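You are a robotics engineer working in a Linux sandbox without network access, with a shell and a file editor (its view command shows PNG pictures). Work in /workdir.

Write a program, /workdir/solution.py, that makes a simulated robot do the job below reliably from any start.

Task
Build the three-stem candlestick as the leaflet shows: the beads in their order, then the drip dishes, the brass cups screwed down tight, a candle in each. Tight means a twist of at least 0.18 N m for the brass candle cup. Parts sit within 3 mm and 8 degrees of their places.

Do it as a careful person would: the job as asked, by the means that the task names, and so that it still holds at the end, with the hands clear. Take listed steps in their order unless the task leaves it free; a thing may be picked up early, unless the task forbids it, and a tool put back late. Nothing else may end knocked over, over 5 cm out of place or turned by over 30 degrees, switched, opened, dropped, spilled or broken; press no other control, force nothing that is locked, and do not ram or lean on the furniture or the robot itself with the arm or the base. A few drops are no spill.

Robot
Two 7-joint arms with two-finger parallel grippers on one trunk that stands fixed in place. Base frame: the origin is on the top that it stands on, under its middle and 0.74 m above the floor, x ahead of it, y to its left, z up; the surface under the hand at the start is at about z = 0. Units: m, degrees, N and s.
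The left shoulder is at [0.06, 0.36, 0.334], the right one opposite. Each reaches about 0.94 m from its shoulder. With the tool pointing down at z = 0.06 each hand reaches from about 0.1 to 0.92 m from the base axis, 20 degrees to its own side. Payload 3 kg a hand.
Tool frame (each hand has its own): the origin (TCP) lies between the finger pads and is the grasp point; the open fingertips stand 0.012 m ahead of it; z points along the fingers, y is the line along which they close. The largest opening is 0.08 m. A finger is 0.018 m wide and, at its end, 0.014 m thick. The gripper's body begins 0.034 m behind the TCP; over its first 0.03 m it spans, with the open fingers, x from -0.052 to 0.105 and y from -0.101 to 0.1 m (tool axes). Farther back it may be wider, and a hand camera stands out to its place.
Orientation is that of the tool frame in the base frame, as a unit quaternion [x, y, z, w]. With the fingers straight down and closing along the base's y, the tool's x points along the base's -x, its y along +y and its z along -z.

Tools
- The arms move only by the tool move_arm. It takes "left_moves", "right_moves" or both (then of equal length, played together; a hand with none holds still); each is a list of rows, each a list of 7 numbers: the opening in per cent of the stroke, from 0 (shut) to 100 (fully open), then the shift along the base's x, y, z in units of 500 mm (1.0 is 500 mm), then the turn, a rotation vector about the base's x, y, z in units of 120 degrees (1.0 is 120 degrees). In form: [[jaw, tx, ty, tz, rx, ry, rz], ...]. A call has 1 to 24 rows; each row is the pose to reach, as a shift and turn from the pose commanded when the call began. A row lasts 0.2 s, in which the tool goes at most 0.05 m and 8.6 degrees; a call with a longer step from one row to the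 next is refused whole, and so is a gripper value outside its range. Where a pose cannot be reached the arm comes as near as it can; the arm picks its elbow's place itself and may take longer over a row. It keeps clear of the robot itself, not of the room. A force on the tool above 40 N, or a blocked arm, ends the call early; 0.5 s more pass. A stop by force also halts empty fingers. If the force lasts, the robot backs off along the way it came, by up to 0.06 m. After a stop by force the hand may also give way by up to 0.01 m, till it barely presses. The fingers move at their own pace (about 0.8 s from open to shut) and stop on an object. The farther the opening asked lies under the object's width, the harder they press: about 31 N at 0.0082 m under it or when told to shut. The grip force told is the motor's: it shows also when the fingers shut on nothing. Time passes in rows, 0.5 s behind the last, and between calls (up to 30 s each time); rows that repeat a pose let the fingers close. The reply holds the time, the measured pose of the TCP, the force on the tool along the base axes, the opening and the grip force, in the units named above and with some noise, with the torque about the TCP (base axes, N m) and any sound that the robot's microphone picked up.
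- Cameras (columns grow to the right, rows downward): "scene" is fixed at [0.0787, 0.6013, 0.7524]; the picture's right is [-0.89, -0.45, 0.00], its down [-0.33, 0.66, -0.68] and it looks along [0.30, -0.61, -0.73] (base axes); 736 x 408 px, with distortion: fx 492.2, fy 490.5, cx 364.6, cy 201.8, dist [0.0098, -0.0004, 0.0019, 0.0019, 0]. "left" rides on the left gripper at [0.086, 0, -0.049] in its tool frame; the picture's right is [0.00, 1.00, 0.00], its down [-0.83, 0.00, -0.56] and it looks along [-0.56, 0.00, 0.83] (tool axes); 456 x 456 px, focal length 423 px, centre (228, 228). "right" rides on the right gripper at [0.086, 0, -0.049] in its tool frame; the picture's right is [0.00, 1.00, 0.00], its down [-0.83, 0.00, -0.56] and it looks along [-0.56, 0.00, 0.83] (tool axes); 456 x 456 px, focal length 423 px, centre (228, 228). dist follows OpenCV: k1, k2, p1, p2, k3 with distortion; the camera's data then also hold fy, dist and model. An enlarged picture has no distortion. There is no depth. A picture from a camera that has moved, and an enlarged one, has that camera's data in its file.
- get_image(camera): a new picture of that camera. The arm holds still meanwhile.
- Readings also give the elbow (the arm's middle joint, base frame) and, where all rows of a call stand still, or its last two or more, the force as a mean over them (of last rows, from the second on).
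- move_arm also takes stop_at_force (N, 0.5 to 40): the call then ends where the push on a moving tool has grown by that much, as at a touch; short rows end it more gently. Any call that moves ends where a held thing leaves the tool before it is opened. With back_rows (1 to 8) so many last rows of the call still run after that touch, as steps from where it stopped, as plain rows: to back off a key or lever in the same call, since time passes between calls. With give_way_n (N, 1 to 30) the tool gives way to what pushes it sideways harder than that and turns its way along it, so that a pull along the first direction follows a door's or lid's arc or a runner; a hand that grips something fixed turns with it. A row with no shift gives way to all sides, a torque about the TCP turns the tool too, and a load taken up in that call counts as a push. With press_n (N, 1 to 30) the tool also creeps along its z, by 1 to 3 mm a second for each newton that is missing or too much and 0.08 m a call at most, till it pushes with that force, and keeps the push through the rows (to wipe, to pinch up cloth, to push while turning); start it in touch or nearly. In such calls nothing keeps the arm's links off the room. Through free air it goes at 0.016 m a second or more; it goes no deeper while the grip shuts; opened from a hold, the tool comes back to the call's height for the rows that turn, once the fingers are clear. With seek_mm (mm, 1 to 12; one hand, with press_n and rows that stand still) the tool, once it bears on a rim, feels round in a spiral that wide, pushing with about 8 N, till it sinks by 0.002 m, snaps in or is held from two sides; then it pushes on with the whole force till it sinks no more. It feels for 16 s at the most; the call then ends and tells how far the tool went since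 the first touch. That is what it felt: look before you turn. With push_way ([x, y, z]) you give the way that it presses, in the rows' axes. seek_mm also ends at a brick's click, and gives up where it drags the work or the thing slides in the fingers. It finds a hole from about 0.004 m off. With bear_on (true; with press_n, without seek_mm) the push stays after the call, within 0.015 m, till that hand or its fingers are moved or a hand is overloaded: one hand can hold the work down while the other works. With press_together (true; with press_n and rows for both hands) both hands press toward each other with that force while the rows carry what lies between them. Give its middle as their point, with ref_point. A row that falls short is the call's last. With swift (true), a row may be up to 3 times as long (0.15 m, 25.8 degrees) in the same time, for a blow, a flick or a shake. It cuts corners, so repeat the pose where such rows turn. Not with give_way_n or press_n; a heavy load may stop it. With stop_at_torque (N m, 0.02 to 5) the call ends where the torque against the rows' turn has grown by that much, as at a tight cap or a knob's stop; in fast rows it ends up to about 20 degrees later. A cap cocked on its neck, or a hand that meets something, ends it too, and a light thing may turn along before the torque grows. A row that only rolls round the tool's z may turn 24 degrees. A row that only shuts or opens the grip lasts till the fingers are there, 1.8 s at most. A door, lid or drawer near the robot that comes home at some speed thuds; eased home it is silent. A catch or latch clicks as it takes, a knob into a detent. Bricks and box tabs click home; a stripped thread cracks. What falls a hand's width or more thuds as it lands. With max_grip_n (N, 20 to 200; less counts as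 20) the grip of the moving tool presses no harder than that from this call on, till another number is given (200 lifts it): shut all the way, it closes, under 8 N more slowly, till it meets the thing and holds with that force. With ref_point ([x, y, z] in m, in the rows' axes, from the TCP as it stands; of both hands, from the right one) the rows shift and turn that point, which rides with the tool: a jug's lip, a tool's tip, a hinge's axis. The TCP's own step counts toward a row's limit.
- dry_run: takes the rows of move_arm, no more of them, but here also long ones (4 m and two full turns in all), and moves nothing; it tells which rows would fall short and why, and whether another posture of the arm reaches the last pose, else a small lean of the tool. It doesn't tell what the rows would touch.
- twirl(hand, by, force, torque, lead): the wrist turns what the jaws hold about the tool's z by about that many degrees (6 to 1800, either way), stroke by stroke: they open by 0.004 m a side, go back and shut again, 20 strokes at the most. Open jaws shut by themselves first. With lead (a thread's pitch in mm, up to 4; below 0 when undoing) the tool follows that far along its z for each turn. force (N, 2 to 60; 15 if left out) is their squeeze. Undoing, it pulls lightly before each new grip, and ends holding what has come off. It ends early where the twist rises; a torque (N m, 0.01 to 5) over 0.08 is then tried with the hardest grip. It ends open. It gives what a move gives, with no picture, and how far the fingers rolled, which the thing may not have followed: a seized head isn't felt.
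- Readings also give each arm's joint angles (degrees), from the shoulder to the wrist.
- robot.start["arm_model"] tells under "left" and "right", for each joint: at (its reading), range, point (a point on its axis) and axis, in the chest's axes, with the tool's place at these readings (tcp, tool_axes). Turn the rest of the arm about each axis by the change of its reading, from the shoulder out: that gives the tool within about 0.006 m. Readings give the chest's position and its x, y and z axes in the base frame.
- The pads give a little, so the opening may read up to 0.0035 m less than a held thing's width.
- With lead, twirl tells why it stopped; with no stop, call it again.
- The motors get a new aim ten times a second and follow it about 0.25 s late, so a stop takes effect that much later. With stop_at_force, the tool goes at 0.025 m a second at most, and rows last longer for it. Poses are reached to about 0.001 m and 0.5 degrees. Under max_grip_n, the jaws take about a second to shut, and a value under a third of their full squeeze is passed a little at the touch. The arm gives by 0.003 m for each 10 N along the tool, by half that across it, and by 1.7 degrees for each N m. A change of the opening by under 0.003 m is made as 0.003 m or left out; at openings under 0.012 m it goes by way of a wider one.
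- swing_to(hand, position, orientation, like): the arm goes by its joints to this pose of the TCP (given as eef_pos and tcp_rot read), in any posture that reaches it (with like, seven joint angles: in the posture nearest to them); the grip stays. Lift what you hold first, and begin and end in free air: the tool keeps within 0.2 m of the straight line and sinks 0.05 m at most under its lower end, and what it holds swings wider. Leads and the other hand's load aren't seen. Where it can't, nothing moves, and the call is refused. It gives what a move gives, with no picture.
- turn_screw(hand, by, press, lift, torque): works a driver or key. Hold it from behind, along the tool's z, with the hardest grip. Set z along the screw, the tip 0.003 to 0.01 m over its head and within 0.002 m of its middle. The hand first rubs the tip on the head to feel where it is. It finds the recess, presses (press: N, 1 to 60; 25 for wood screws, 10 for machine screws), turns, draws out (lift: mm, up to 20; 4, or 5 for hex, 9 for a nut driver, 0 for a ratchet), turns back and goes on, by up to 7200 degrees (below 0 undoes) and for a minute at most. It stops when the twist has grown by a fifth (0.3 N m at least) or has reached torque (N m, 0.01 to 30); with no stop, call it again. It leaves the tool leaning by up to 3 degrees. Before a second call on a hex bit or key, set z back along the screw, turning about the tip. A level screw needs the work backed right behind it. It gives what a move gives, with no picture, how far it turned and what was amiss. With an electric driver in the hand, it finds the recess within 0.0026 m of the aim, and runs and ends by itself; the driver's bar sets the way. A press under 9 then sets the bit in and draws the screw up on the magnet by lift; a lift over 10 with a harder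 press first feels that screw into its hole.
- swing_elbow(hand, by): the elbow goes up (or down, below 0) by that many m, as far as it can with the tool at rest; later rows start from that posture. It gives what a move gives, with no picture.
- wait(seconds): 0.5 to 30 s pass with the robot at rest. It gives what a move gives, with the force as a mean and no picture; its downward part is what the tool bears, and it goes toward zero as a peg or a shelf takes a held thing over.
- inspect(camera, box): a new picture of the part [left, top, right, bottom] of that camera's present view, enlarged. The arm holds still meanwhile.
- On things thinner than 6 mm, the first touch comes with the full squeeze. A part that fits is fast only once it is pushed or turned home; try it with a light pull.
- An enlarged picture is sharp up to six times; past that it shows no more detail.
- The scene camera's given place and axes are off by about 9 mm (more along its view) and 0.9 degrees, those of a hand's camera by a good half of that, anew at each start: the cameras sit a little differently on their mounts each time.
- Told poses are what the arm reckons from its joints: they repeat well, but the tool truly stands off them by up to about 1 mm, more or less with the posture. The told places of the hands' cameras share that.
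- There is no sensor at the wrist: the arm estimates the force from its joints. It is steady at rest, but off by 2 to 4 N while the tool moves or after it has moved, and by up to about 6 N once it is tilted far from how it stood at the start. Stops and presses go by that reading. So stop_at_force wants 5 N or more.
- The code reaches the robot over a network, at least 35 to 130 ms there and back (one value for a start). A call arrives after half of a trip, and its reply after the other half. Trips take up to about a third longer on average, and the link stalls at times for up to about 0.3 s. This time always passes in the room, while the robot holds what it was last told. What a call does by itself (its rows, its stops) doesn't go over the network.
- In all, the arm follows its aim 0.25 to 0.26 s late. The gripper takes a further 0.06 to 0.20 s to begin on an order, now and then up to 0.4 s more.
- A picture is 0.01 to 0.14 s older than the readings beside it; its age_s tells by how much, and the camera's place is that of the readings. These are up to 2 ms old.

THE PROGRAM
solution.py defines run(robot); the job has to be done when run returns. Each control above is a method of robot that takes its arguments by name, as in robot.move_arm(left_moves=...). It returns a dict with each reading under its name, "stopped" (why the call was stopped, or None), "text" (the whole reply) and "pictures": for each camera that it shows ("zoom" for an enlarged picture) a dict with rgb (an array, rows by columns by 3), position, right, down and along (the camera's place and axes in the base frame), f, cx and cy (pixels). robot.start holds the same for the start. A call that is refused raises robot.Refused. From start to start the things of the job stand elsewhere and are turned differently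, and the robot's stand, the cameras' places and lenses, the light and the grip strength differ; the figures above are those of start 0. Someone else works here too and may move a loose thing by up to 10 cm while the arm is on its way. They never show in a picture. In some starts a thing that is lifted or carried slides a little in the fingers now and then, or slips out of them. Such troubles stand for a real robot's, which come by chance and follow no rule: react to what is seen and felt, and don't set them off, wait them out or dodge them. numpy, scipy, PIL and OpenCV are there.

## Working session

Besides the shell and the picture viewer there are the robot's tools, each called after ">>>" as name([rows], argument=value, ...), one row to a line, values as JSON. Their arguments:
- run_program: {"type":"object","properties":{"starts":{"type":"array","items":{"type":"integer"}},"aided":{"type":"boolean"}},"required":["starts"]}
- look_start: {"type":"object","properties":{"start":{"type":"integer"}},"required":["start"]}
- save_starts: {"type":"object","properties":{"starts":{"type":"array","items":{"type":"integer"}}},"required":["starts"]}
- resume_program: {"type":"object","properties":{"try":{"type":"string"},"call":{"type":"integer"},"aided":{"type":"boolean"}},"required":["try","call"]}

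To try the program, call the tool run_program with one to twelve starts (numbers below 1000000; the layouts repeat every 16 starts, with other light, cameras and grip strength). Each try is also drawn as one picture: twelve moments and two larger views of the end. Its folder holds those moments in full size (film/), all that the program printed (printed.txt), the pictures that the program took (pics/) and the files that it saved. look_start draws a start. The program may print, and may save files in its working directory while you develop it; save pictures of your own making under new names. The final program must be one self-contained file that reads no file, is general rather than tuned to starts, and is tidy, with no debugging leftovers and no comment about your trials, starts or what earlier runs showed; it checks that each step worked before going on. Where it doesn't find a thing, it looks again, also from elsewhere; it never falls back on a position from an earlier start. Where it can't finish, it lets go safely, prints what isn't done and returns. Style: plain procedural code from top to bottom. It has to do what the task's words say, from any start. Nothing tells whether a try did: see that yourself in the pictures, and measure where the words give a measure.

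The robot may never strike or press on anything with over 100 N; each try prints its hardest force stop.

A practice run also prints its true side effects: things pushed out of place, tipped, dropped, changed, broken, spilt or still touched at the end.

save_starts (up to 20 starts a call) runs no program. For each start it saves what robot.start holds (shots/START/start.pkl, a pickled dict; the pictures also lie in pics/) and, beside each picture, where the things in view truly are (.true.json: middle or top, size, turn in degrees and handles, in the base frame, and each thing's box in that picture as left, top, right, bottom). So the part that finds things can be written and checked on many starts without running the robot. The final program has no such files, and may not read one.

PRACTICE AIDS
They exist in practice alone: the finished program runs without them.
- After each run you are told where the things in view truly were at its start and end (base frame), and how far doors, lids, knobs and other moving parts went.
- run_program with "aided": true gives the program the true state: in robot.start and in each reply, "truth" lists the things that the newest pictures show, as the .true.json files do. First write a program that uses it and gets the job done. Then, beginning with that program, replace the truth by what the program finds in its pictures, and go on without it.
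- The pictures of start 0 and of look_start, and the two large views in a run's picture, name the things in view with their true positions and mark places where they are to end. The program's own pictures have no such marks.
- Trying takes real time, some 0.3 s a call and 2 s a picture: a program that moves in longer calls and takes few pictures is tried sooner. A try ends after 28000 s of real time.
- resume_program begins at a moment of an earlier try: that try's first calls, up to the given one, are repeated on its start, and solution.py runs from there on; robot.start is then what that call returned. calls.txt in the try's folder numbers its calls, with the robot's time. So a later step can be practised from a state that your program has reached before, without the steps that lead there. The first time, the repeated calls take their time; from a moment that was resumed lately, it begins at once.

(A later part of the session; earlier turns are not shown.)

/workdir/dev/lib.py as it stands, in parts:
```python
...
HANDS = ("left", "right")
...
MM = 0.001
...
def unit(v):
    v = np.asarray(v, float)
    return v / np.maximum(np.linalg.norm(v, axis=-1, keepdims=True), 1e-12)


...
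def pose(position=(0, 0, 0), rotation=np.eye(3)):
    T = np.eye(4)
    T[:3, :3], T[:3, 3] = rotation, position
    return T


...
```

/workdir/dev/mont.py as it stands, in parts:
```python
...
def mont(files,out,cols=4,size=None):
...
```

```bash
cd /workdir && cat src/e_move.py dev/stub.py dev/collect.py dev/trace.py dev/fake.py dev/build.sh dev/mont.py
```

```text
# -------------------------------------------------------------------- motion

def call(control, **arguments):
    """Use a control of the robot and keep its readings."""
    reply = getattr(world["robot"], control)(**arguments)
    if "t" in reply:
        world["readings"] = reply
    return reply


def tool_pose(hand):
    readings = world["readings"]
    return pose(readings[hand + "_eef_pos"], Rotation.from_quat(readings[hand + "_tcp_rot"]).as_matrix())


def posture(hand):
    return np.radians(world["readings"][hand + "_joint angles"])


def grip_width(hand):
    return world["readings"][hand + "_grip_width"]


def rows_through(hand, poses):
    now = tool_pose(hand)
    jaw = 100 * world["opening"][hand] / FULL_OPENING
    twists = Rotation.from_matrix(poses[:, :3, :3] @ now[:3, :3].T).as_rotvec(degrees=True)
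    rows = np.column_stack([np.full(len(poses), jaw), (poses[:, :3, 3] - now[:3, 3]) / 0.5, twists / 120])
    return {hand + "_moves": rows.tolist()}


def move(hand, poses, **options):
    """Take the tool through the poses, one a row; tell why the move stopped, if it did."""
    return call("move_arm", **rows_through(hand, poses), **options)["stopped"]


def line(start, end, step):
    shift = end[:3, 3] - start[:3, 3]
    twist = Rotation.from_matrix(end[:3, :3] @ start[:3, :3].T).as_rotvec()
    count = int(np.clip(np.ceil(max(np.linalg.norm(shift) / step, np.linalg.norm(twist) / 0.1)), 1, 24))
    return np.array([pose(start[:3, 3] + t * shift, Rotation.from_rotvec(t * twist).as_matrix() @ start[:3, :3])
                     for t in np.arange(1, count + 1) / count])


def slide(hand, T, step=0.02, **options):
    return move(hand, line(tool_pose(hand), T, step), **options)


def set_jaws(hand, opening, **options):
    world["opening"][hand] = float(np.clip(opening, 0, FULL_OPENING))
    slide(hand, tool_pose(hand), **options)


def carried_balls(hand):
    held = world["held"]
    load = [part_balls(held["part"]["kind"], held["grip"])] if held and held["hand"] == hand else []
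    return gripper_balls(grip_width(hand)) + load


def path_gaps(hand, start, end, shapes):
    """Tool places, and gaps to the shapes, while the joints go straight from one posture to the other."""
    t = np.linspace(0, 1, 4 + int(np.abs(end - start).sum() / 0.06))
    path = start + t[:, None] * (end - start)
    T = forward(hand, path)[0]
    gaps = np.minimum(tool_clearance(T, carried_balls(hand), shapes), clearance(link_balls(hand, path), shapes))
    return T[:, :3, 3], gaps


def path_is_clear(hand, start, end, shapes):
    """The way may be as narrow as its ends are, but has to widen away from them."""
    places, gaps = path_gaps(hand, start, end, shapes)
    from_start, from_end = (np.linalg.norm(places - places[i], axis=1) for i in (0, -1))
    needed = np.minimum(gaps[0] + 0.1 * from_start, gaps[-1] + 0.1 * from_end) - 0.002
    return (gaps >= np.minimum(needed, SWING_ROOM)).all()


def raised(hand, q, rise):
    T = shifted(forward(hand, q)[0], rise * UP)
    return inverse(hand, T, [q])[0][0]


def routes(hand, goal):
    """Lists of postures that lead to the goal, the lowest and shortest first."""
    start, home = posture(hand), np.radians(READY)
    yield [goal]
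    for rise in (0.03, 0.07, 0.13, 0.22):
        yield [raised(hand, (start + goal) / 2, rise), goal]
        top = max(forward(hand, np.array([start, goal]))[0][:, 2, 3]) + rise
        ends = [raised(hand, q, min(top - forward(hand, q)[0][0, 2, 3], 0.3)) for q in (start, goal)]
        yield [ends[0], goal]
        yield [ends[1], goal]
        yield ends + [goal]
        yield [ends[0], raised(hand, (ends[0] + ends[1]) / 2, rise), ends[1], goal]
    for rise in (0.0, 0.1, 0.2):
        home[6] = (start[6] + goal[6]) / 2
        yield [raised(hand, start, rise), home, raised(hand, goal, rise), goal]


def swing(hand, q):
    T = forward(hand, q)[0][0]
    return call("swing_to", hand=hand, position=T[:3, 3].tolist(), like=np.degrees(q).tolist(),
                orientation=Rotation.from_matrix(T[:3, :3]).as_quat().tolist())["stopped"]


def follow(hand, q):
    """Lead the tool, row by row, the way it would go if the joints went straight to the posture."""
    start = posture(hand)
    path = forward(hand, start + np.linspace(0, 1, 200)[:, None] * (q - start))[0]
    shifts = np.linalg.norm(np.diff(path[:, :3, 3], axis=0), axis=1)
    twists = Rotation.from_matrix(path[1:, :3, :3] @ np.swapaxes(path[:-1, :3, :3], 1, 2)).magnitude()
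    progress = np.cumsum(np.maximum(shifts / 0.035, np.degrees(twists) / 6))
    marks = np.linspace(0, progress[-1], int(progress[-1]) + 2)[1:]
    path = path[1 + np.minimum(np.searchsorted(progress, marks), len(progress) - 1)]
    for first in range(0, len(path), 24):
        stopped = move(hand, path[first:first + 24])
        if stopped:
            return stopped
    return None


def go_leg(hand, q):
    """Swing where the joints' way is roomy and plain; close to the robot itself, or leaning back, use rows."""
    places, gaps = path_gaps(hand, posture(hand), q, robot_shapes(hand))
    astray = np.linalg.norm(np.cross(places - places[0], unit(places[-1] - places[0])), axis=1).max()
    sinks = places[[0, -1], 2].min() - places[:, 2].min()
    if gaps.min() >= FAR_ENOUGH and astray < 0.16 and sinks < 0.04 and places[:, 2].max() < 0.55:
        try:
            return swing(hand, q)
        except world["robot"].Refused:
            pass
    return follow(hand, q)


def travel(hand, goal):
    """Bring the arm to a posture through free air; tell whether it got there."""
    held = world["held"]
    shapes = obstacles(hand, [held["part"]] if held else [])
    for route in routes(hand, goal):
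        if all(path_is_clear(hand, a, b, shapes) for a, b in zip([posture(hand)] + route, route)):
            for q in route:
                stopped = go_leg(hand, q)
                if stopped:
                    raise Setback(f"the {hand} arm was stopped on its way: {stopped}")
            return True
    return False


def take_turn(hand):
    """Lean the other arm back, out of this one's way, and bring this one forward."""
    for side, wanted in ((OTHER[hand], PARKED), (hand, READY)):
        if (tool_pose(side)[2, 3] > 0.55) != (wanted is PARKED):
            for stage in (READY, wanted):
                q = np.radians(stage)
                q[6] = np.clip(posture(side)[6], -2, 0.5)
                if np.abs(q - posture(side)).max() > 0.1 and not travel(side, q):
                    raise Setback(f"the {side} arm found no way")

def K(d,h,ro,out=None): return dict(radius=d/2*MM,height=h*MM,rounding=ro*MM,outline=[(d/2,-h/2),(d/2,h/2)])
KINDS={'green':K(36,34,4),'blue':K(42,32,10),'purple':K(44,32,10),'yellow':K(30,30,1),'orange':K(50,22,6),'dish':K(54,16,2),'cup':K(28,34,1),'candle':K(20,82,2)}
def kind_of(n):
    for k in ('cup','dish','green','blue','purple','yellow','orange d'):
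        if k in n: return k.split()[0]
    return 'candle' if n=='red candle' else None
def stand_shapes():
    b=world['base']
    return [box(pose(b+(0,0,.022)),(.045,.125,.011))]+[capsule(b+(0,y,0),b+(0,y,z-.004),.006) for y,z in((-.09,.122),(0,.14),(.09,.122))]
def setup(robot,things=None):
    s=robot.start
    world.update(robot=robot,readings=s,arms={h:read_arm(s,h) for h in HANDS},opening={h:.08 for h in HANDS},held=None)
    T=things or s['truth']
    world['parts']=[dict(kind=kind_of(o['name']),centre=np.array(o['centre']),axis=UP.copy(),tilt=o['tilt']) for o in T if kind_of(o['name'])]
    c=np.mean([p['centre'] for p in world['parts'] if p['kind']=='candle'],0)
    b=world['base']=np.array([c[0]+.105,c[1]+.225,0])
    world['room']=[box(pose((0,0,-.5)),(3,3,.5)),box(pose(b+(-.03,0,0)),(.15,.32,.012)),box(pose(b+(.86,0,0)),(.5,3,3)),box(pose(b+(0,-1.19,0)),(3,.5,3)),
       box(pose(b+(.15,0,0),turn((0,1,0),30))@pose((.05,0,.155)),(.05,.2,.155)),box(pose(b+(-.105,-.225,.02)),(.02,.075,.008))]
import pickle,time
DATA=[]
def viewpose(t,dist,yaw,lean):
    R=tool_rotation(yaw,lean); c=np.array(t)-R@CAMERA_MOUNT[:3,2]*dist
    return pose(c-R@CAMERA_MOUNT[:3,3],R)
def snap(h,tag,box=None,**kw):
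    r=call('inspect',camera=h,box=box) if box else call('get_image',camera=h)
    p=dict(r['pictures']['zoom' if box else h]); p['rgb']=cv2.imencode('.png',p['rgb'])[1]
    DATA.append(dict(hand=h,tag=tag,pic=p,box=box,width=grip_width(h),q=posture(h),**kw)); return p
def goto(h,T):
    q,c=postures_for(h,T[None],obstacles(h))
    if not np.isfinite(c[0]) or tool_clearance(T[None],gripper_balls(.08),obstacles(h))[0]<0: print('no posture',h,T[:3,3]); return False
    if not travel(h,q[0]): print('no route',h,T[:3,3],np.degrees(q[0]).round()); return False
    print('at',h,T[:3,3].round(3),np.degrees(q[0]).round(),np.degrees(posture(h)-q[0]).round(),world['readings']['t'])
    return True
def zooms(h,pic,targets,view):
    for name,c,half in targets:
        d=np.array(c)-pic['position']; z=d@pic['along']
        u=np.array([228+pic['f']*(d@pic['right'])/z,228+pic['f']*(d@pic['down'])/z]); s=max(38,half*pic['f']/z)
        if u.min()<s*.7 or u.max()>456-s*.7: continue
        u=np.clip(u,s,456-s)
        snap(h,'zoom',[int(u[0]-s),int(u[1]-s),int(u[0]-s)+int(2*s),int(u[1]-s)+int(2*s)],name=name,centre=np.array(c),view=view)
def run(robot):
    setup(robot); b=world['base']
    targets=[(p['kind'],p['centre'],.055 if p['kind']=='candle' else .04) for p in world['parts']]+[('stem',b+(0,y,z-.008),.025) for y,z in((-.09,.122),(0,.14),(.09,.122))]
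    for h,s in (('left',1),('right',-1)):
        take_turn(h)
        for i,(t,d,yaw,lean) in enumerate((((.38,.2*s,0),.52,0,30),((.42,0,0),.48,-50*s,12),((.42,0,0),.48,50*s,12),((.45,0,0.05),.42,0,-5),((.17,.12*s,0),.5,-110*s,20),((.33,-.2*s,0),.5,-50*s,5))):
            if goto(h,viewpose(t,d,yaw,lean)):
                pic=snap(h,'wide',view=i)
                if i in(0,1,4,5): zooms(h,pic,targets,i)
                if i==0:
                    for o in (.05,.02,.0,.08):
                        set_jaws(h,o); snap(h,'fingers')
    pickle.dump(dict(data=DATA,truth=robot.start['truth'],base=b),open('data.pkl','wb'))
_call=call
def call(control,**a):
    if control!='swing_to': return _call(control,**a)
    h=a['hand']; q0=np.degrees(posture(h)); t0=world['readings']['t']
    try: r=_call(control,**a)
    except Exception as e:
        print('   swing REFUSED',h,q0.round(),np.round(a['like']),e); raise
    d=np.degrees(posture(h))-a['like']; exp=.75+np.abs(q0-a['like']).max()/42
    if TRACE or np.abs(d).max()>10 or r['t']-t0>exp+1: print('   swing',h,q0.round(),np.round(a['like']),'off',d.round(),'dt',round(r['t']-t0,1),'expected',round(exp,1),r['stopped'])
    return r
TRACE=False
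import pickle,json
class Fake:
    class Refused(Exception): pass
    def __init__(s,i):
        s.start=pickle.load(open(f'/workdir/shots/{i}/start.pkl','rb'))
        s.start['truth']=json.load(open(f'/workdir/shots/{i}/pics/000_scene.true.json'))['things']
#!/bin/bash
# usage: build.sh out extra-files...
cd /workdir; out=$1; shift; cat src/[a-y]_*.py "$@" > $out
import sys,cv2,numpy as np,os
def mont(files,out,cols=4,size=None):
    ims=[]
    for f in files:
        im=cv2.imread(f) if isinstance(f,str) else f
        if size: 
            s=size/max(im.shape[:2]); im=cv2.resize(im,None,fx=s,fy=s,interpolation=cv2.INTER_AREA)
        if isinstance(f,str): cv2.putText(im,os.path.basename(f)[:-4],(3,14),0,0.5,(0,255,255),1)
        ims.append(im)
    H=max(i.shape[0] for i in ims); W=max(i.shape[1] for i in ims)
    rows=(len(ims)+cols-1)//cols
    o=np.zeros((rows*H,min(cols,len(ims))*W,3),np.uint8)
    for k,im in enumerate(ims): o[k//cols*H:k//cols*H+im.shape[0],k%cols*W:k%cols*W+im.shape[1]]=im
    cv2.imwrite(out,o)
if __name__=='__main__':
    mont(sys.argv[4:],sys.argv[1],int(sys.argv[2]),int(sys.argv[3]) or None)
```

```bash
cd /workdir && cat runs/012_start2/printed.txt | head -40; python3 - <<'E'
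import pickle,cv2,numpy as np,sys
sys.path.insert(0,'dev')
from mont import mont
D=pickle.load(open('runs/012_start2/data.pkl','rb'))
d=D['data']
print(len(d))
dec=lambda e: cv2.imdecode(e['pic']['rgb'],1)[...,::-1].copy()
mont([dec(e) for e in d if e['tag']=='wide'],'view/a.png',4,456)
print([(e['hand'],e['view']) for e in d if e['tag']=='wide'])
print({k:v for k,v in d[0]['pic'].items() if k!='rgb'})
for t in D['truth']: print(t)
E
```

```text
at left [0.394 0.2   0.433] [ 18. -15.   2. 119.  10. 105.  19.] [-1. -0.  0.  0.  0. -0. -0.] 7.0
at left [0.352 0.081 0.379] [ 38. -20.   5. 130.   0.  81.  -7.] [-0. -0.  0.  0.  0.  0. -0.] 16.2
   swing left [ 38. -20.   6. 130.   0.  81.  -7.] [ 43.  -7.   9. 120.  14.  65.  97.] off [-2. -0.  1.  0.  0. -0. -0.] dt 5.1 expected 3.2 None
at left [ 0.352 -0.081  0.379] [ 43.  -7.   9. 120.  14.  65.  97.] [-2. -0.  1.  0.  0. -0. -0.] 21.3
at left [0.276 0.    0.335] [ 53. -24.   8. 143.  -1.  58.  60.] [-2. -0.  2.  0.  1. -0. -1.] 23.2
at left [0.189 0.173 0.41 ] [ 58. -53.   7. 150.  -9.  96. -49.] [-0. -0.  0.  0.  0. -0. -0.] 26.8
   swing left [ 57. -54.   8. 150.  -9.  96. -49.] [ 61. -13.   7. 125.   3.  73.  17.] off [-2.  0.  2. -0.  1.  0. -0.] dt 3.4 expected 2.3 None
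at left [ 0.227 -0.077  0.381] [ 61. -13.   7. 125.   3.  73.  17.] [-2.  0.  2. -0.  1.  0. -0.] 30.2
   swing left [ 59. -13.   9. 125.   4.  73.  16.] [  0. -35.   0. 135.   0.  80.  16.] off [-0.  0. -0.  0.  0.  0.  0.] dt 4.0 expected 2.1 None
at right [ 0.394 -0.2    0.433] [ 18. -15.   2. 119.  10. 105.  19.] [-1. -0.  1.  0.  0. -0.  0.] 42.5
at right [ 0.352 -0.081  0.379] [ 38. -20.   5. 130.   0.  81.  -7.] [-0.  0.  0. -0.  0.  0. -0.] 51.0
   swing right [ 38. -19.   6. 130.   1.  81.  -7.] [ 43.  -7.   9. 120.  14.  65.  97.] off [-4. -0.  3. -0.  0.  0. -0.] dt 5.3 expected 3.2 None
at right [0.352 0.081 0.379] [ 43.  -7.   9. 120.  14.  65.  97.] [-4. -0.  3. -0.  0.  0. -0.] 56.3
at right [0.276 0.    0.335] [ 53. -24.   8. 143.  -1.  58.  60.] [-2. -0.  2.  0.  1. -0. -1.] 58.2
at right [ 0.189 -0.173  0.41 ] [ 58. -53.   7. 150.  -9.  96. -49.] [-0.  0.  0. -0.  0. -0. -1.] 61.8
   swing right [ 57. -53.   8. 150.  -9.  96. -49.] [ 57. -53.   7. 145.  -9. 100. -50.] off [-0. -0.  0.  0.  0. -0.  0.] dt 2.3 expected 0.9 None
at right [0.227 0.077 0.381] [ 68. -13.   1. 125.   2.  73.  18.] [-25.  -1.  23.  -0.   5.   1.  -5.] 66.9
91
[('left', 0), ('left', 1), ('left', 2), ('left', 3), ('left', 4), ('left', 5), ('right', 0), ('right', 1), ('right', 2), ('right', 3), ('right', 4), ('right', 5)]
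{'position': array([0.3428, 0.2013, 0.5192]), 'right': array([-9.e-04,  1.e+00, -1.e-04]), 'down': array([9.973e-01, 9.000e-04, 7.310e-02]), 'along': array([ 0.0731, -0.    , -0.9973]), 'f': 422.7, 'cx': 228.0, 'cy': 228.0, 'age_s': 0.096}
{'name': 'green barrel bead', 'centre': [0.485, 0.258, 0.029], 'size': [0.036, 0.036, 0.034], 'yaw': 21.0, 'tilt': 0, 'foot_top_z': [0.012, 0.046]}
{'name': 'blue round bead', 'centre': [0.483, -0.131, 0.028], 'size': [0.042, 0.042, 0.032], 'yaw': -158.0, 'tilt': 0, 'foot_top_z': [0.012, 0.044]}
{'name': 'drip dish', 'centre': [0.217, 0.094, 0.02], 'size': [0.054, 0.054, 0.016], 'yaw': 36.0, 'tilt': 0, 'foot_top_z': [0.012, 0.028]}
{'name': 'purple spindle bead', 'centre': [0.385, 0.178, 0.028], 'size': [0.044, 0.044, 0.032], 'yaw': -118.0, 'tilt': 0, 'foot_top_z': [0.012, 0.044]}
{'name': 'yellow drum bead', 'centre': [0.415, -0.313, 0.027], 'size': [0.03, 0.03, 0.03], 'yaw': -163.0, 'tilt': 0, 'foot_top_z': [0.012, 0.042]}
{'name': 'orange disc bead', 'centre': [0.374, 0.31, 0.023], 'size': [0.05, 0.05, 0.022], 'yaw': -173.0, 'tilt': 0, 'foot_top_z': [0.012, 0.034]}
{'name': 'drip dish', 'centre': [0.236, 0.0, 0.02], 'size': [0.054, 0.054, 0.016], 'yaw': -113.0, 'tilt': 0, 'foot_top_z': [0.012, 0.028]}
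{'name': 'green barrel bead', 'centre': [0.518, -0.024, 0.018], 'size': [0.036, 0.036, 0.034], 'yaw': 90.0, 'tilt': 90, 'foot_top_z': [-0.007, 0.043]}
{'name': 'blue round bead', 'centre': [0.527, 0.164, 0.02], 'size': [0.042, 0.042, 0.032], 'yaw': -55.0, 'tilt': 115, 'foot_top_z': [-0.013, 0.053]}
{'name': 'drip dish', 'centre': [0.172, -0.174, 0.008], 'size': [0.054, 0.054, 0.016], 'yaw': 127.0, 'tilt': 0, 'foot_top_z': [0.0, 0.016]}
{'name': 'red candle', 'centre': [0.28, -0.175, 0.053], 'size': [0.02, 0.02, 0.082], 'yaw': -90.0, 'tilt': 0, 'foot_top_z': [0.012, 0.094]}
{'name': 'red candle', 'centre': [0.28, -0.225, 0.053], 'size': [0.02, 0.02, 0.082], 'yaw': -90.0, 'tilt': 0, 'foot_top_z': [0.012, 0.094]}
{'name': 'red candle', 'centre': [0.28, -0.275, 0.053], 'size': [0.02, 0.02, 0.082], 'yaw': -90.0, 'tilt': 0, 'foot_top_z': [0.012, 0.094]}
{'name': 'brass candle cup', 'centre': [0.313, 0.147, 0.026], 'size': [0.028, 0.028, 0.034], 'yaw': 32.0, 'tilt': 90, 'foot_top_z': [0.012, 0.04]}
{'name': 'brass candle cup', 'centre': [0.314, 0.356, 0.017], 'size': [0.028, 0.028, 0.034], 'yaw': 92.0, 'tilt': 0, 'foot_top_z': [0.0, 0.034]}
{'name': 'brass candle cup', 'centre': [0.227, 0.288, 0.026], 'size': [0.028, 0.028, 0.034], 'yaw': -6.0, 'tilt': 90, 'foot_top_z': [0.012, 0.04]}
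```

View /workdir/view/a.png

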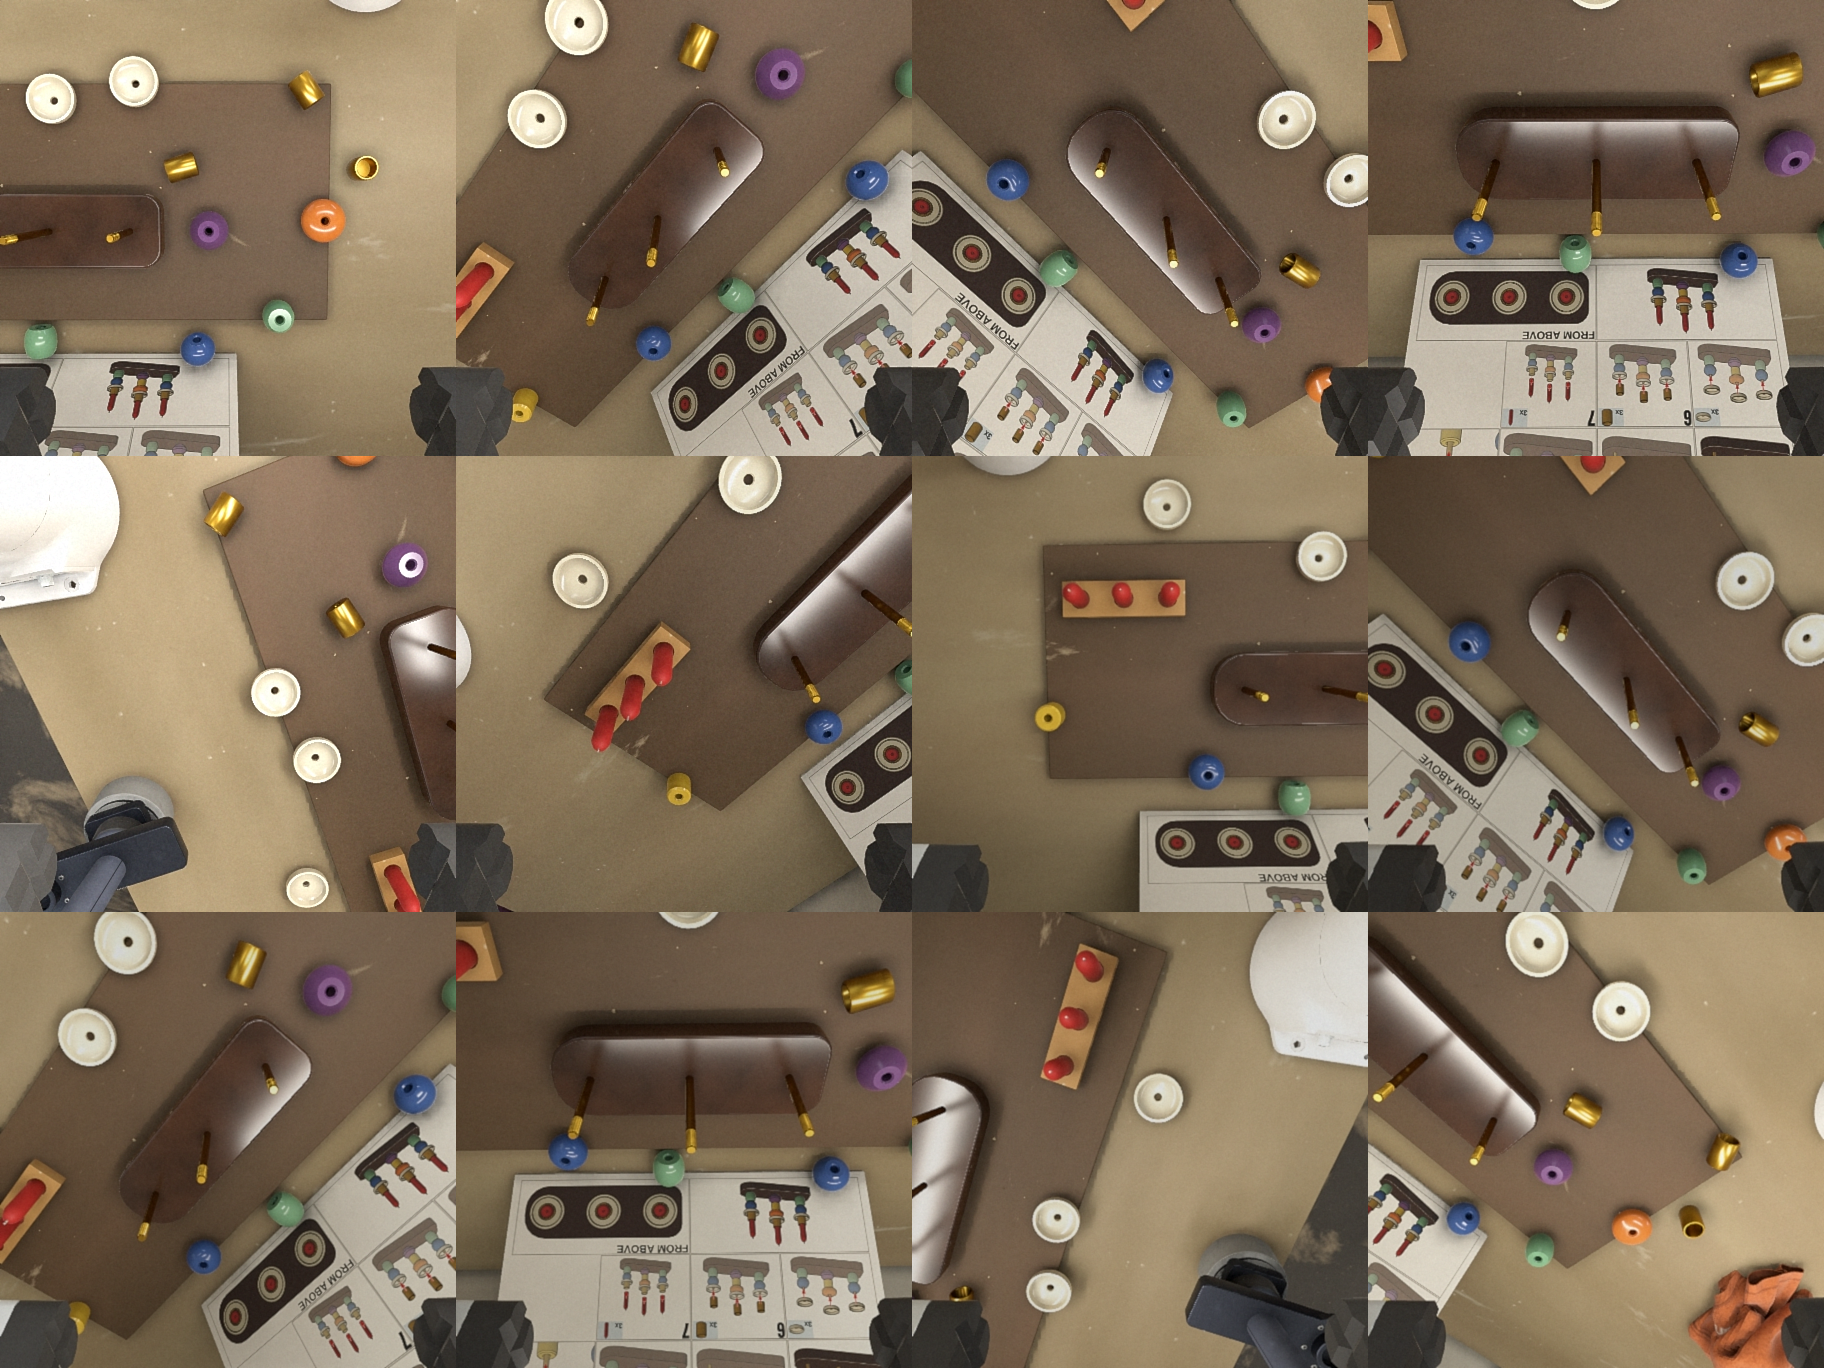

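```bash
cd /workdir && python3 - <<'E'
import pickle,cv2,numpy as np,sys
sys.path.insert(0,'dev')
from mont import mont
D=pickle.load(open('runs/012_start2/data.pkl','rb'))
d=D['data']
dec=lambda e: cv2.imdecode(e['pic']['rgb'],1)[...,::-1].copy()
z=[e for e in d if e['tag']=='zoom']
print(len(z))
z.sort(key=lambda e:(e['name'],e['centre'][1]))
mont([dec(e) for e in z],'view/a.png',10,190)
mont([dec(e) for e in d if e['tag']=='fingers'],'view/b.png',4,456)
E
```

```text
71
```

View /workdir/view/a.png

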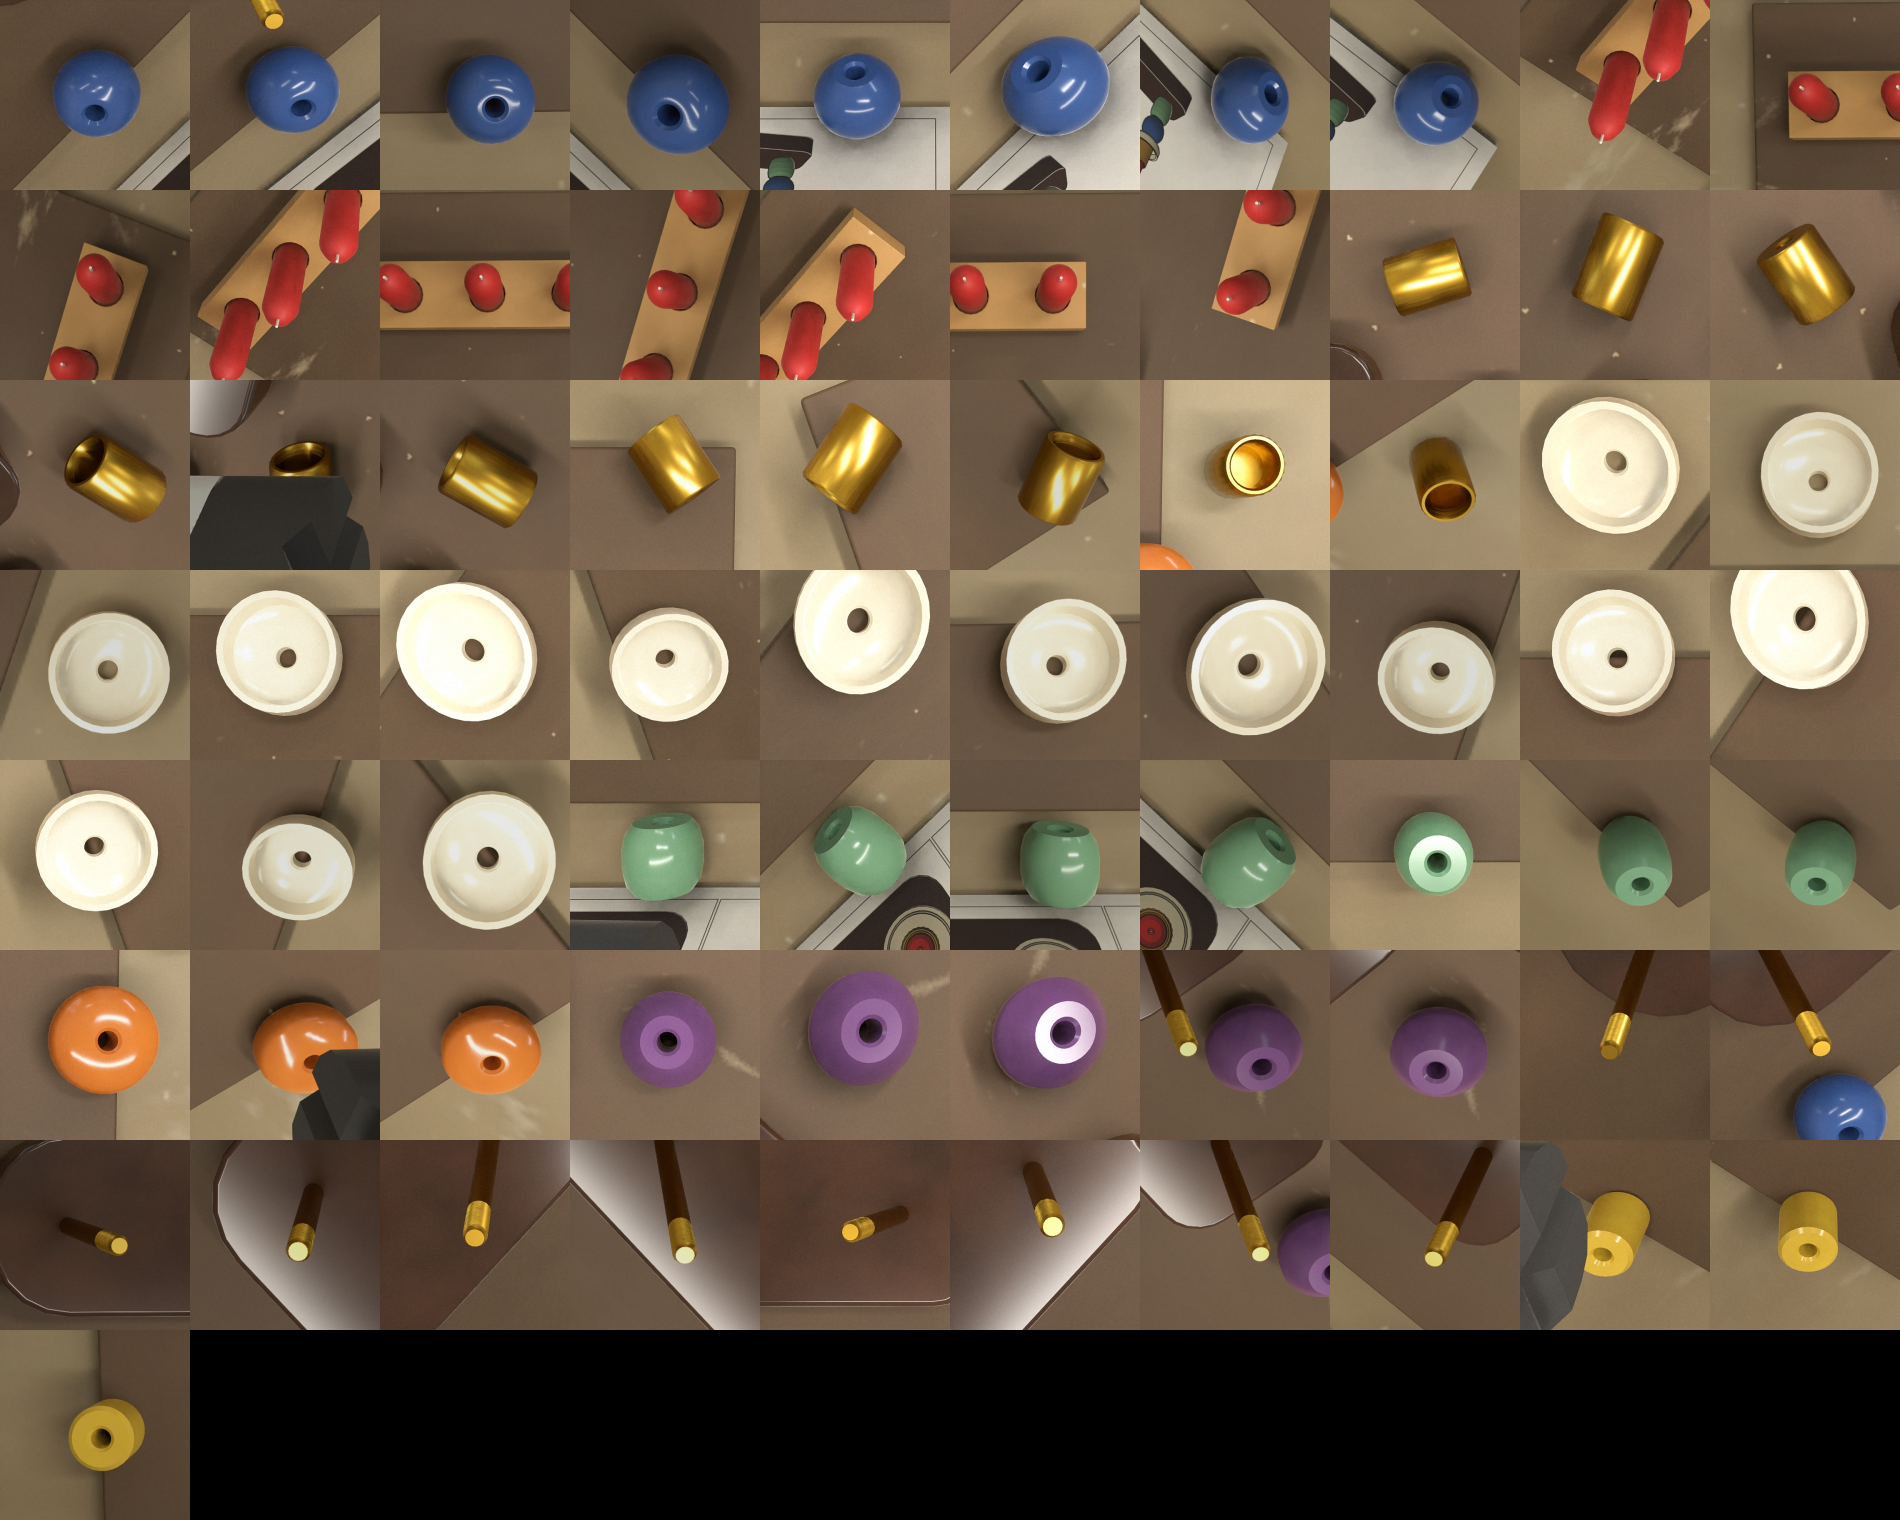

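View /workdir/view/b.png

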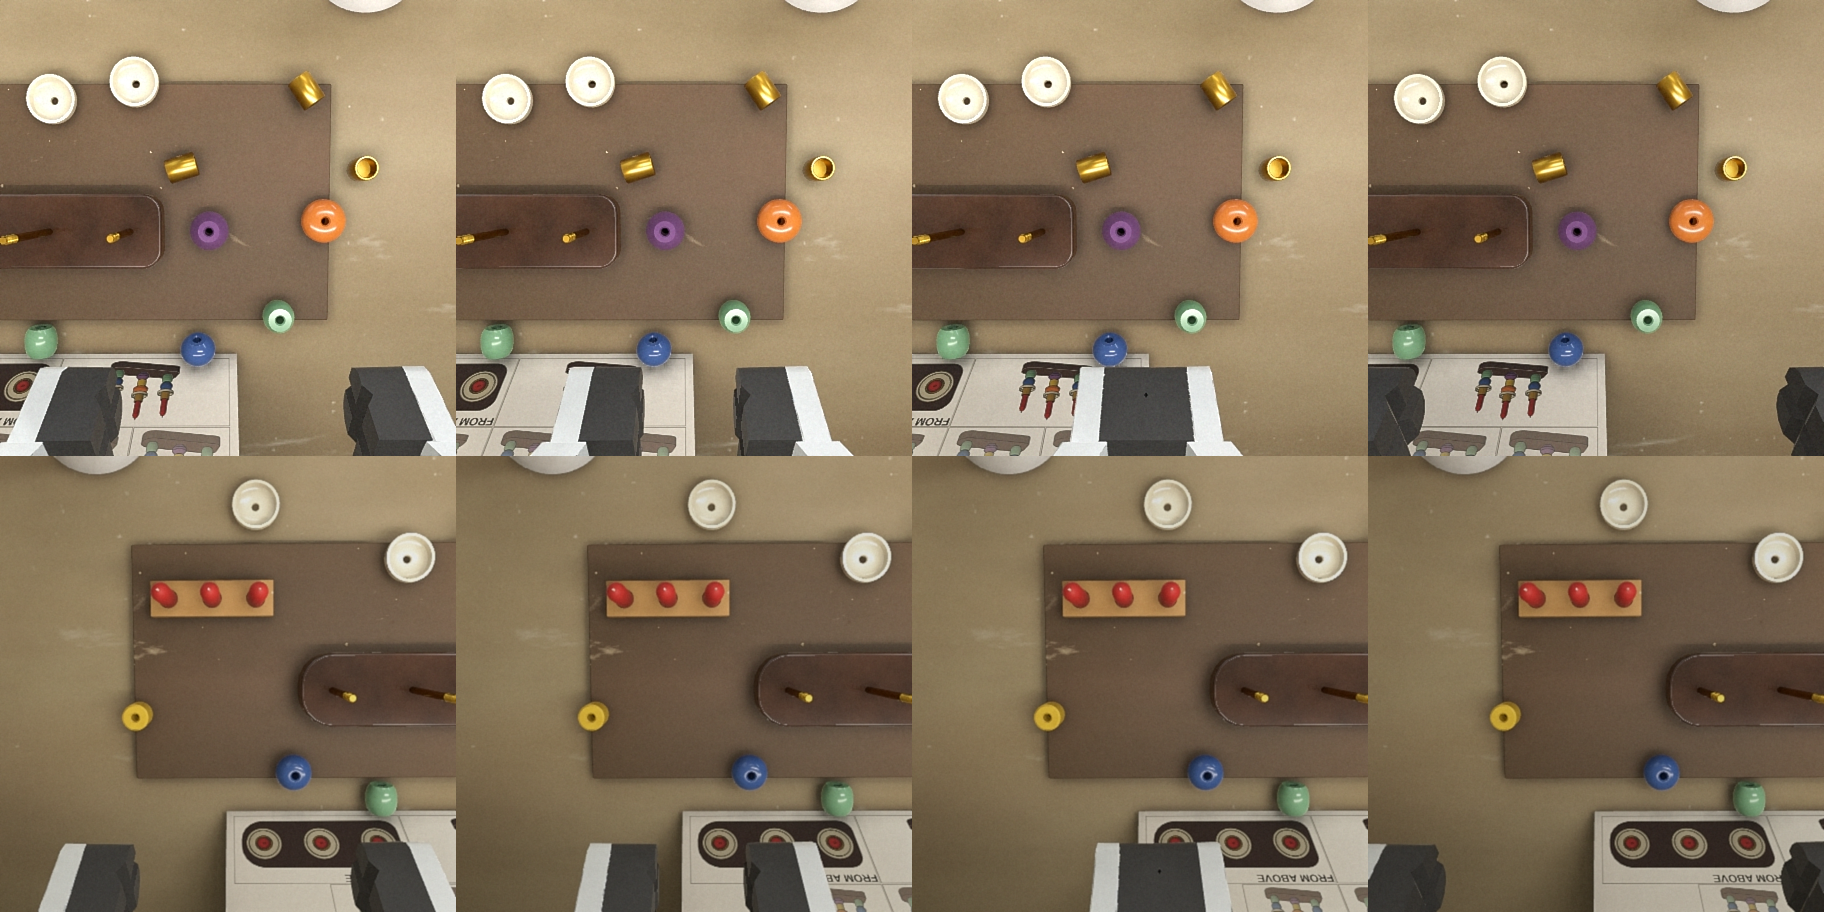

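```bash
cd /workdir && cat > dev/cal1.py <<'E'
import pickle,cv2,numpy as np,sys,itertools,time
sys.path.insert(0,'dev')
exec(open('dev/lib.py').read())
D=pickle.load(open(sys.argv[1],'rb')); d=D['data']
dec=lambda e: cv2.imdecode(e['pic']['rgb'],1)
def campose(p): return pose(p['position'],Rotation.from_matrix(np.column_stack([p['right'],p['down'],p['along']])).as_matrix())
def delta(x): return pose(x[:3]*MM,Rotation.from_rotvec(x[3:6],degrees=True).as_matrix())
sift=cv2.SIFT_create(contrastThreshold=.02,enable_precise_upscale=True)
res={}
for h in HANDS:
    V=[e for e in d if e['tag']=='wide' and e['hand']==h]
    F=[]
    for e in V:
        g=cv2.cvtColor(dec(e),cv2.COLOR_RGB2GRAY); m=np.full(g.shape,255,np.uint8); m[350:,:90]=0; m[350:,-90:]=0
        k,ds=sift.detectAndCompute(g,m); p=e['pic']
        uv=np.array([q.pt for q in k])+.5
        F.append((np.column_stack([(uv-(p['cx'],p['cy']))/p['f'],np.ones(len(uv))]),ds,campose(p)))
    A=[];B=[];I=[];J=[]
    for i,j in itertools.combinations(range(len(V)),2):
        m=[a for a,b in cv2.BFMatcher().knnMatch(F[i][1],F[j][1],2) if a.distance<.75*b.distance]
        for a in m: A.append(F[i][0][a.queryIdx]);B.append(F[j][0][a.trainIdx]);I.append(i);J.append(j)
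    A,B,I,J=map(np.array,(A,B,I,J)); C=np.array([f[2] for f in F])
    def miss(x):
        T=C@delta(x); s=np.array([1+x[6]/100,1+x[6]/100,1]) if len(x)>6 else 1
        a=unit(np.einsum('nij,nj->ni',T[I,:3,:3],A*s)); b=unit(np.einsum('nij,nj->ni',T[J,:3,:3],B*s))
        n=np.cross(a,b); base=T[J,:3,3]-T[I,:3,3]
        return 423*np.sum(n*base,1)/np.sqrt(np.sum(np.cross(base,a)**2+np.cross(base,b)**2,1))
    for nx in (6,7):
        x=np.zeros(nx)
        for sc in (6,2,.5):
            x=least_squares(miss,x,loss='cauchy',f_scale=sc).x
        r=miss(x); ok=np.abs(r)<1.5
        print(h,len(r),ok.sum(),'rms',r[ok].std().round(2),x.round(2))
        if nx==6: res[h]=x
    print({(i,j):(int(((I==i)&(J==j)&ok).sum()),round(float(np.mean(r[(I==i)&(J==j)&ok])),2)) for i,j in itertools.combinations(range(len(V)),2) if ((I==i)&(J==j)&ok).sum()>3})
pickle.dump(res,open(sys.argv[1]+'.cal','wb'))
E
dev/build.sh dev/lib.py dev/stub.py; python3 dev/cal1.py runs/012_start2/data.pkl; python3 -c "import cv2;print(cv2.__version__)"
```

```text
left 587 249 rms 0.5 [-1.65  2.75  6.04  0.1   0.21  0.19]
left 587 245 rms 0.58 [-3.98  7.96 29.2   0.68  0.48  0.09  5.42]
{(0, 1): (30, 0.36), (0, 2): (7, -0.17), (0, 3): (9, -0.11), (0, 4): (10, -0.19), (1, 2): (45, 0.26), (1, 3): (44, -0.12), (1, 4): (11, -0.6), (1, 5): (6, 0.01), (2, 3): (55, -0.02), (2, 4): (4, 0.56), (3, 5): (16, 0.17), (4, 5): (7, -0.29)}
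right 1024 446 rms 0.45 [-1.5  -2.94  1.12 -0.09 -0.41  0.33]
right 1024 1024 rms 0.0 [-1.13227803e+06 -3.70785420e+05 -1.10673220e+05 -1.14800000e+02
 -3.46500000e+01 -1.31580000e+02 -1.00000000e+02]
{(0, 1): (39, -0.0), (0, 2): (28, 0.0), (0, 3): (23, -0.0), (0, 4): (32, 0.0), (0, 5): (19, -0.0), (1, 2): (128, -0.0), (1, 3): (178, -0.0), (1, 4): (26, 0.01), (1, 5): (82, 0.0), (2, 3): (152, 0.0), (2, 4): (20, 0.0), (2, 5): (113, 0.0), (3, 4): (18, 0.0), (3, 5): (137, -0.0), (4, 5): (29, 0.0)}
4.12.0
```

```bash
cd /workdir && python3 dev/mont.py view/a.png 8 228 $(for i in $(seq 0 15); do echo shots/$i/pics/000_left.png shots/$i/pics/000_right.png; done)
```

```text
(no output)
```

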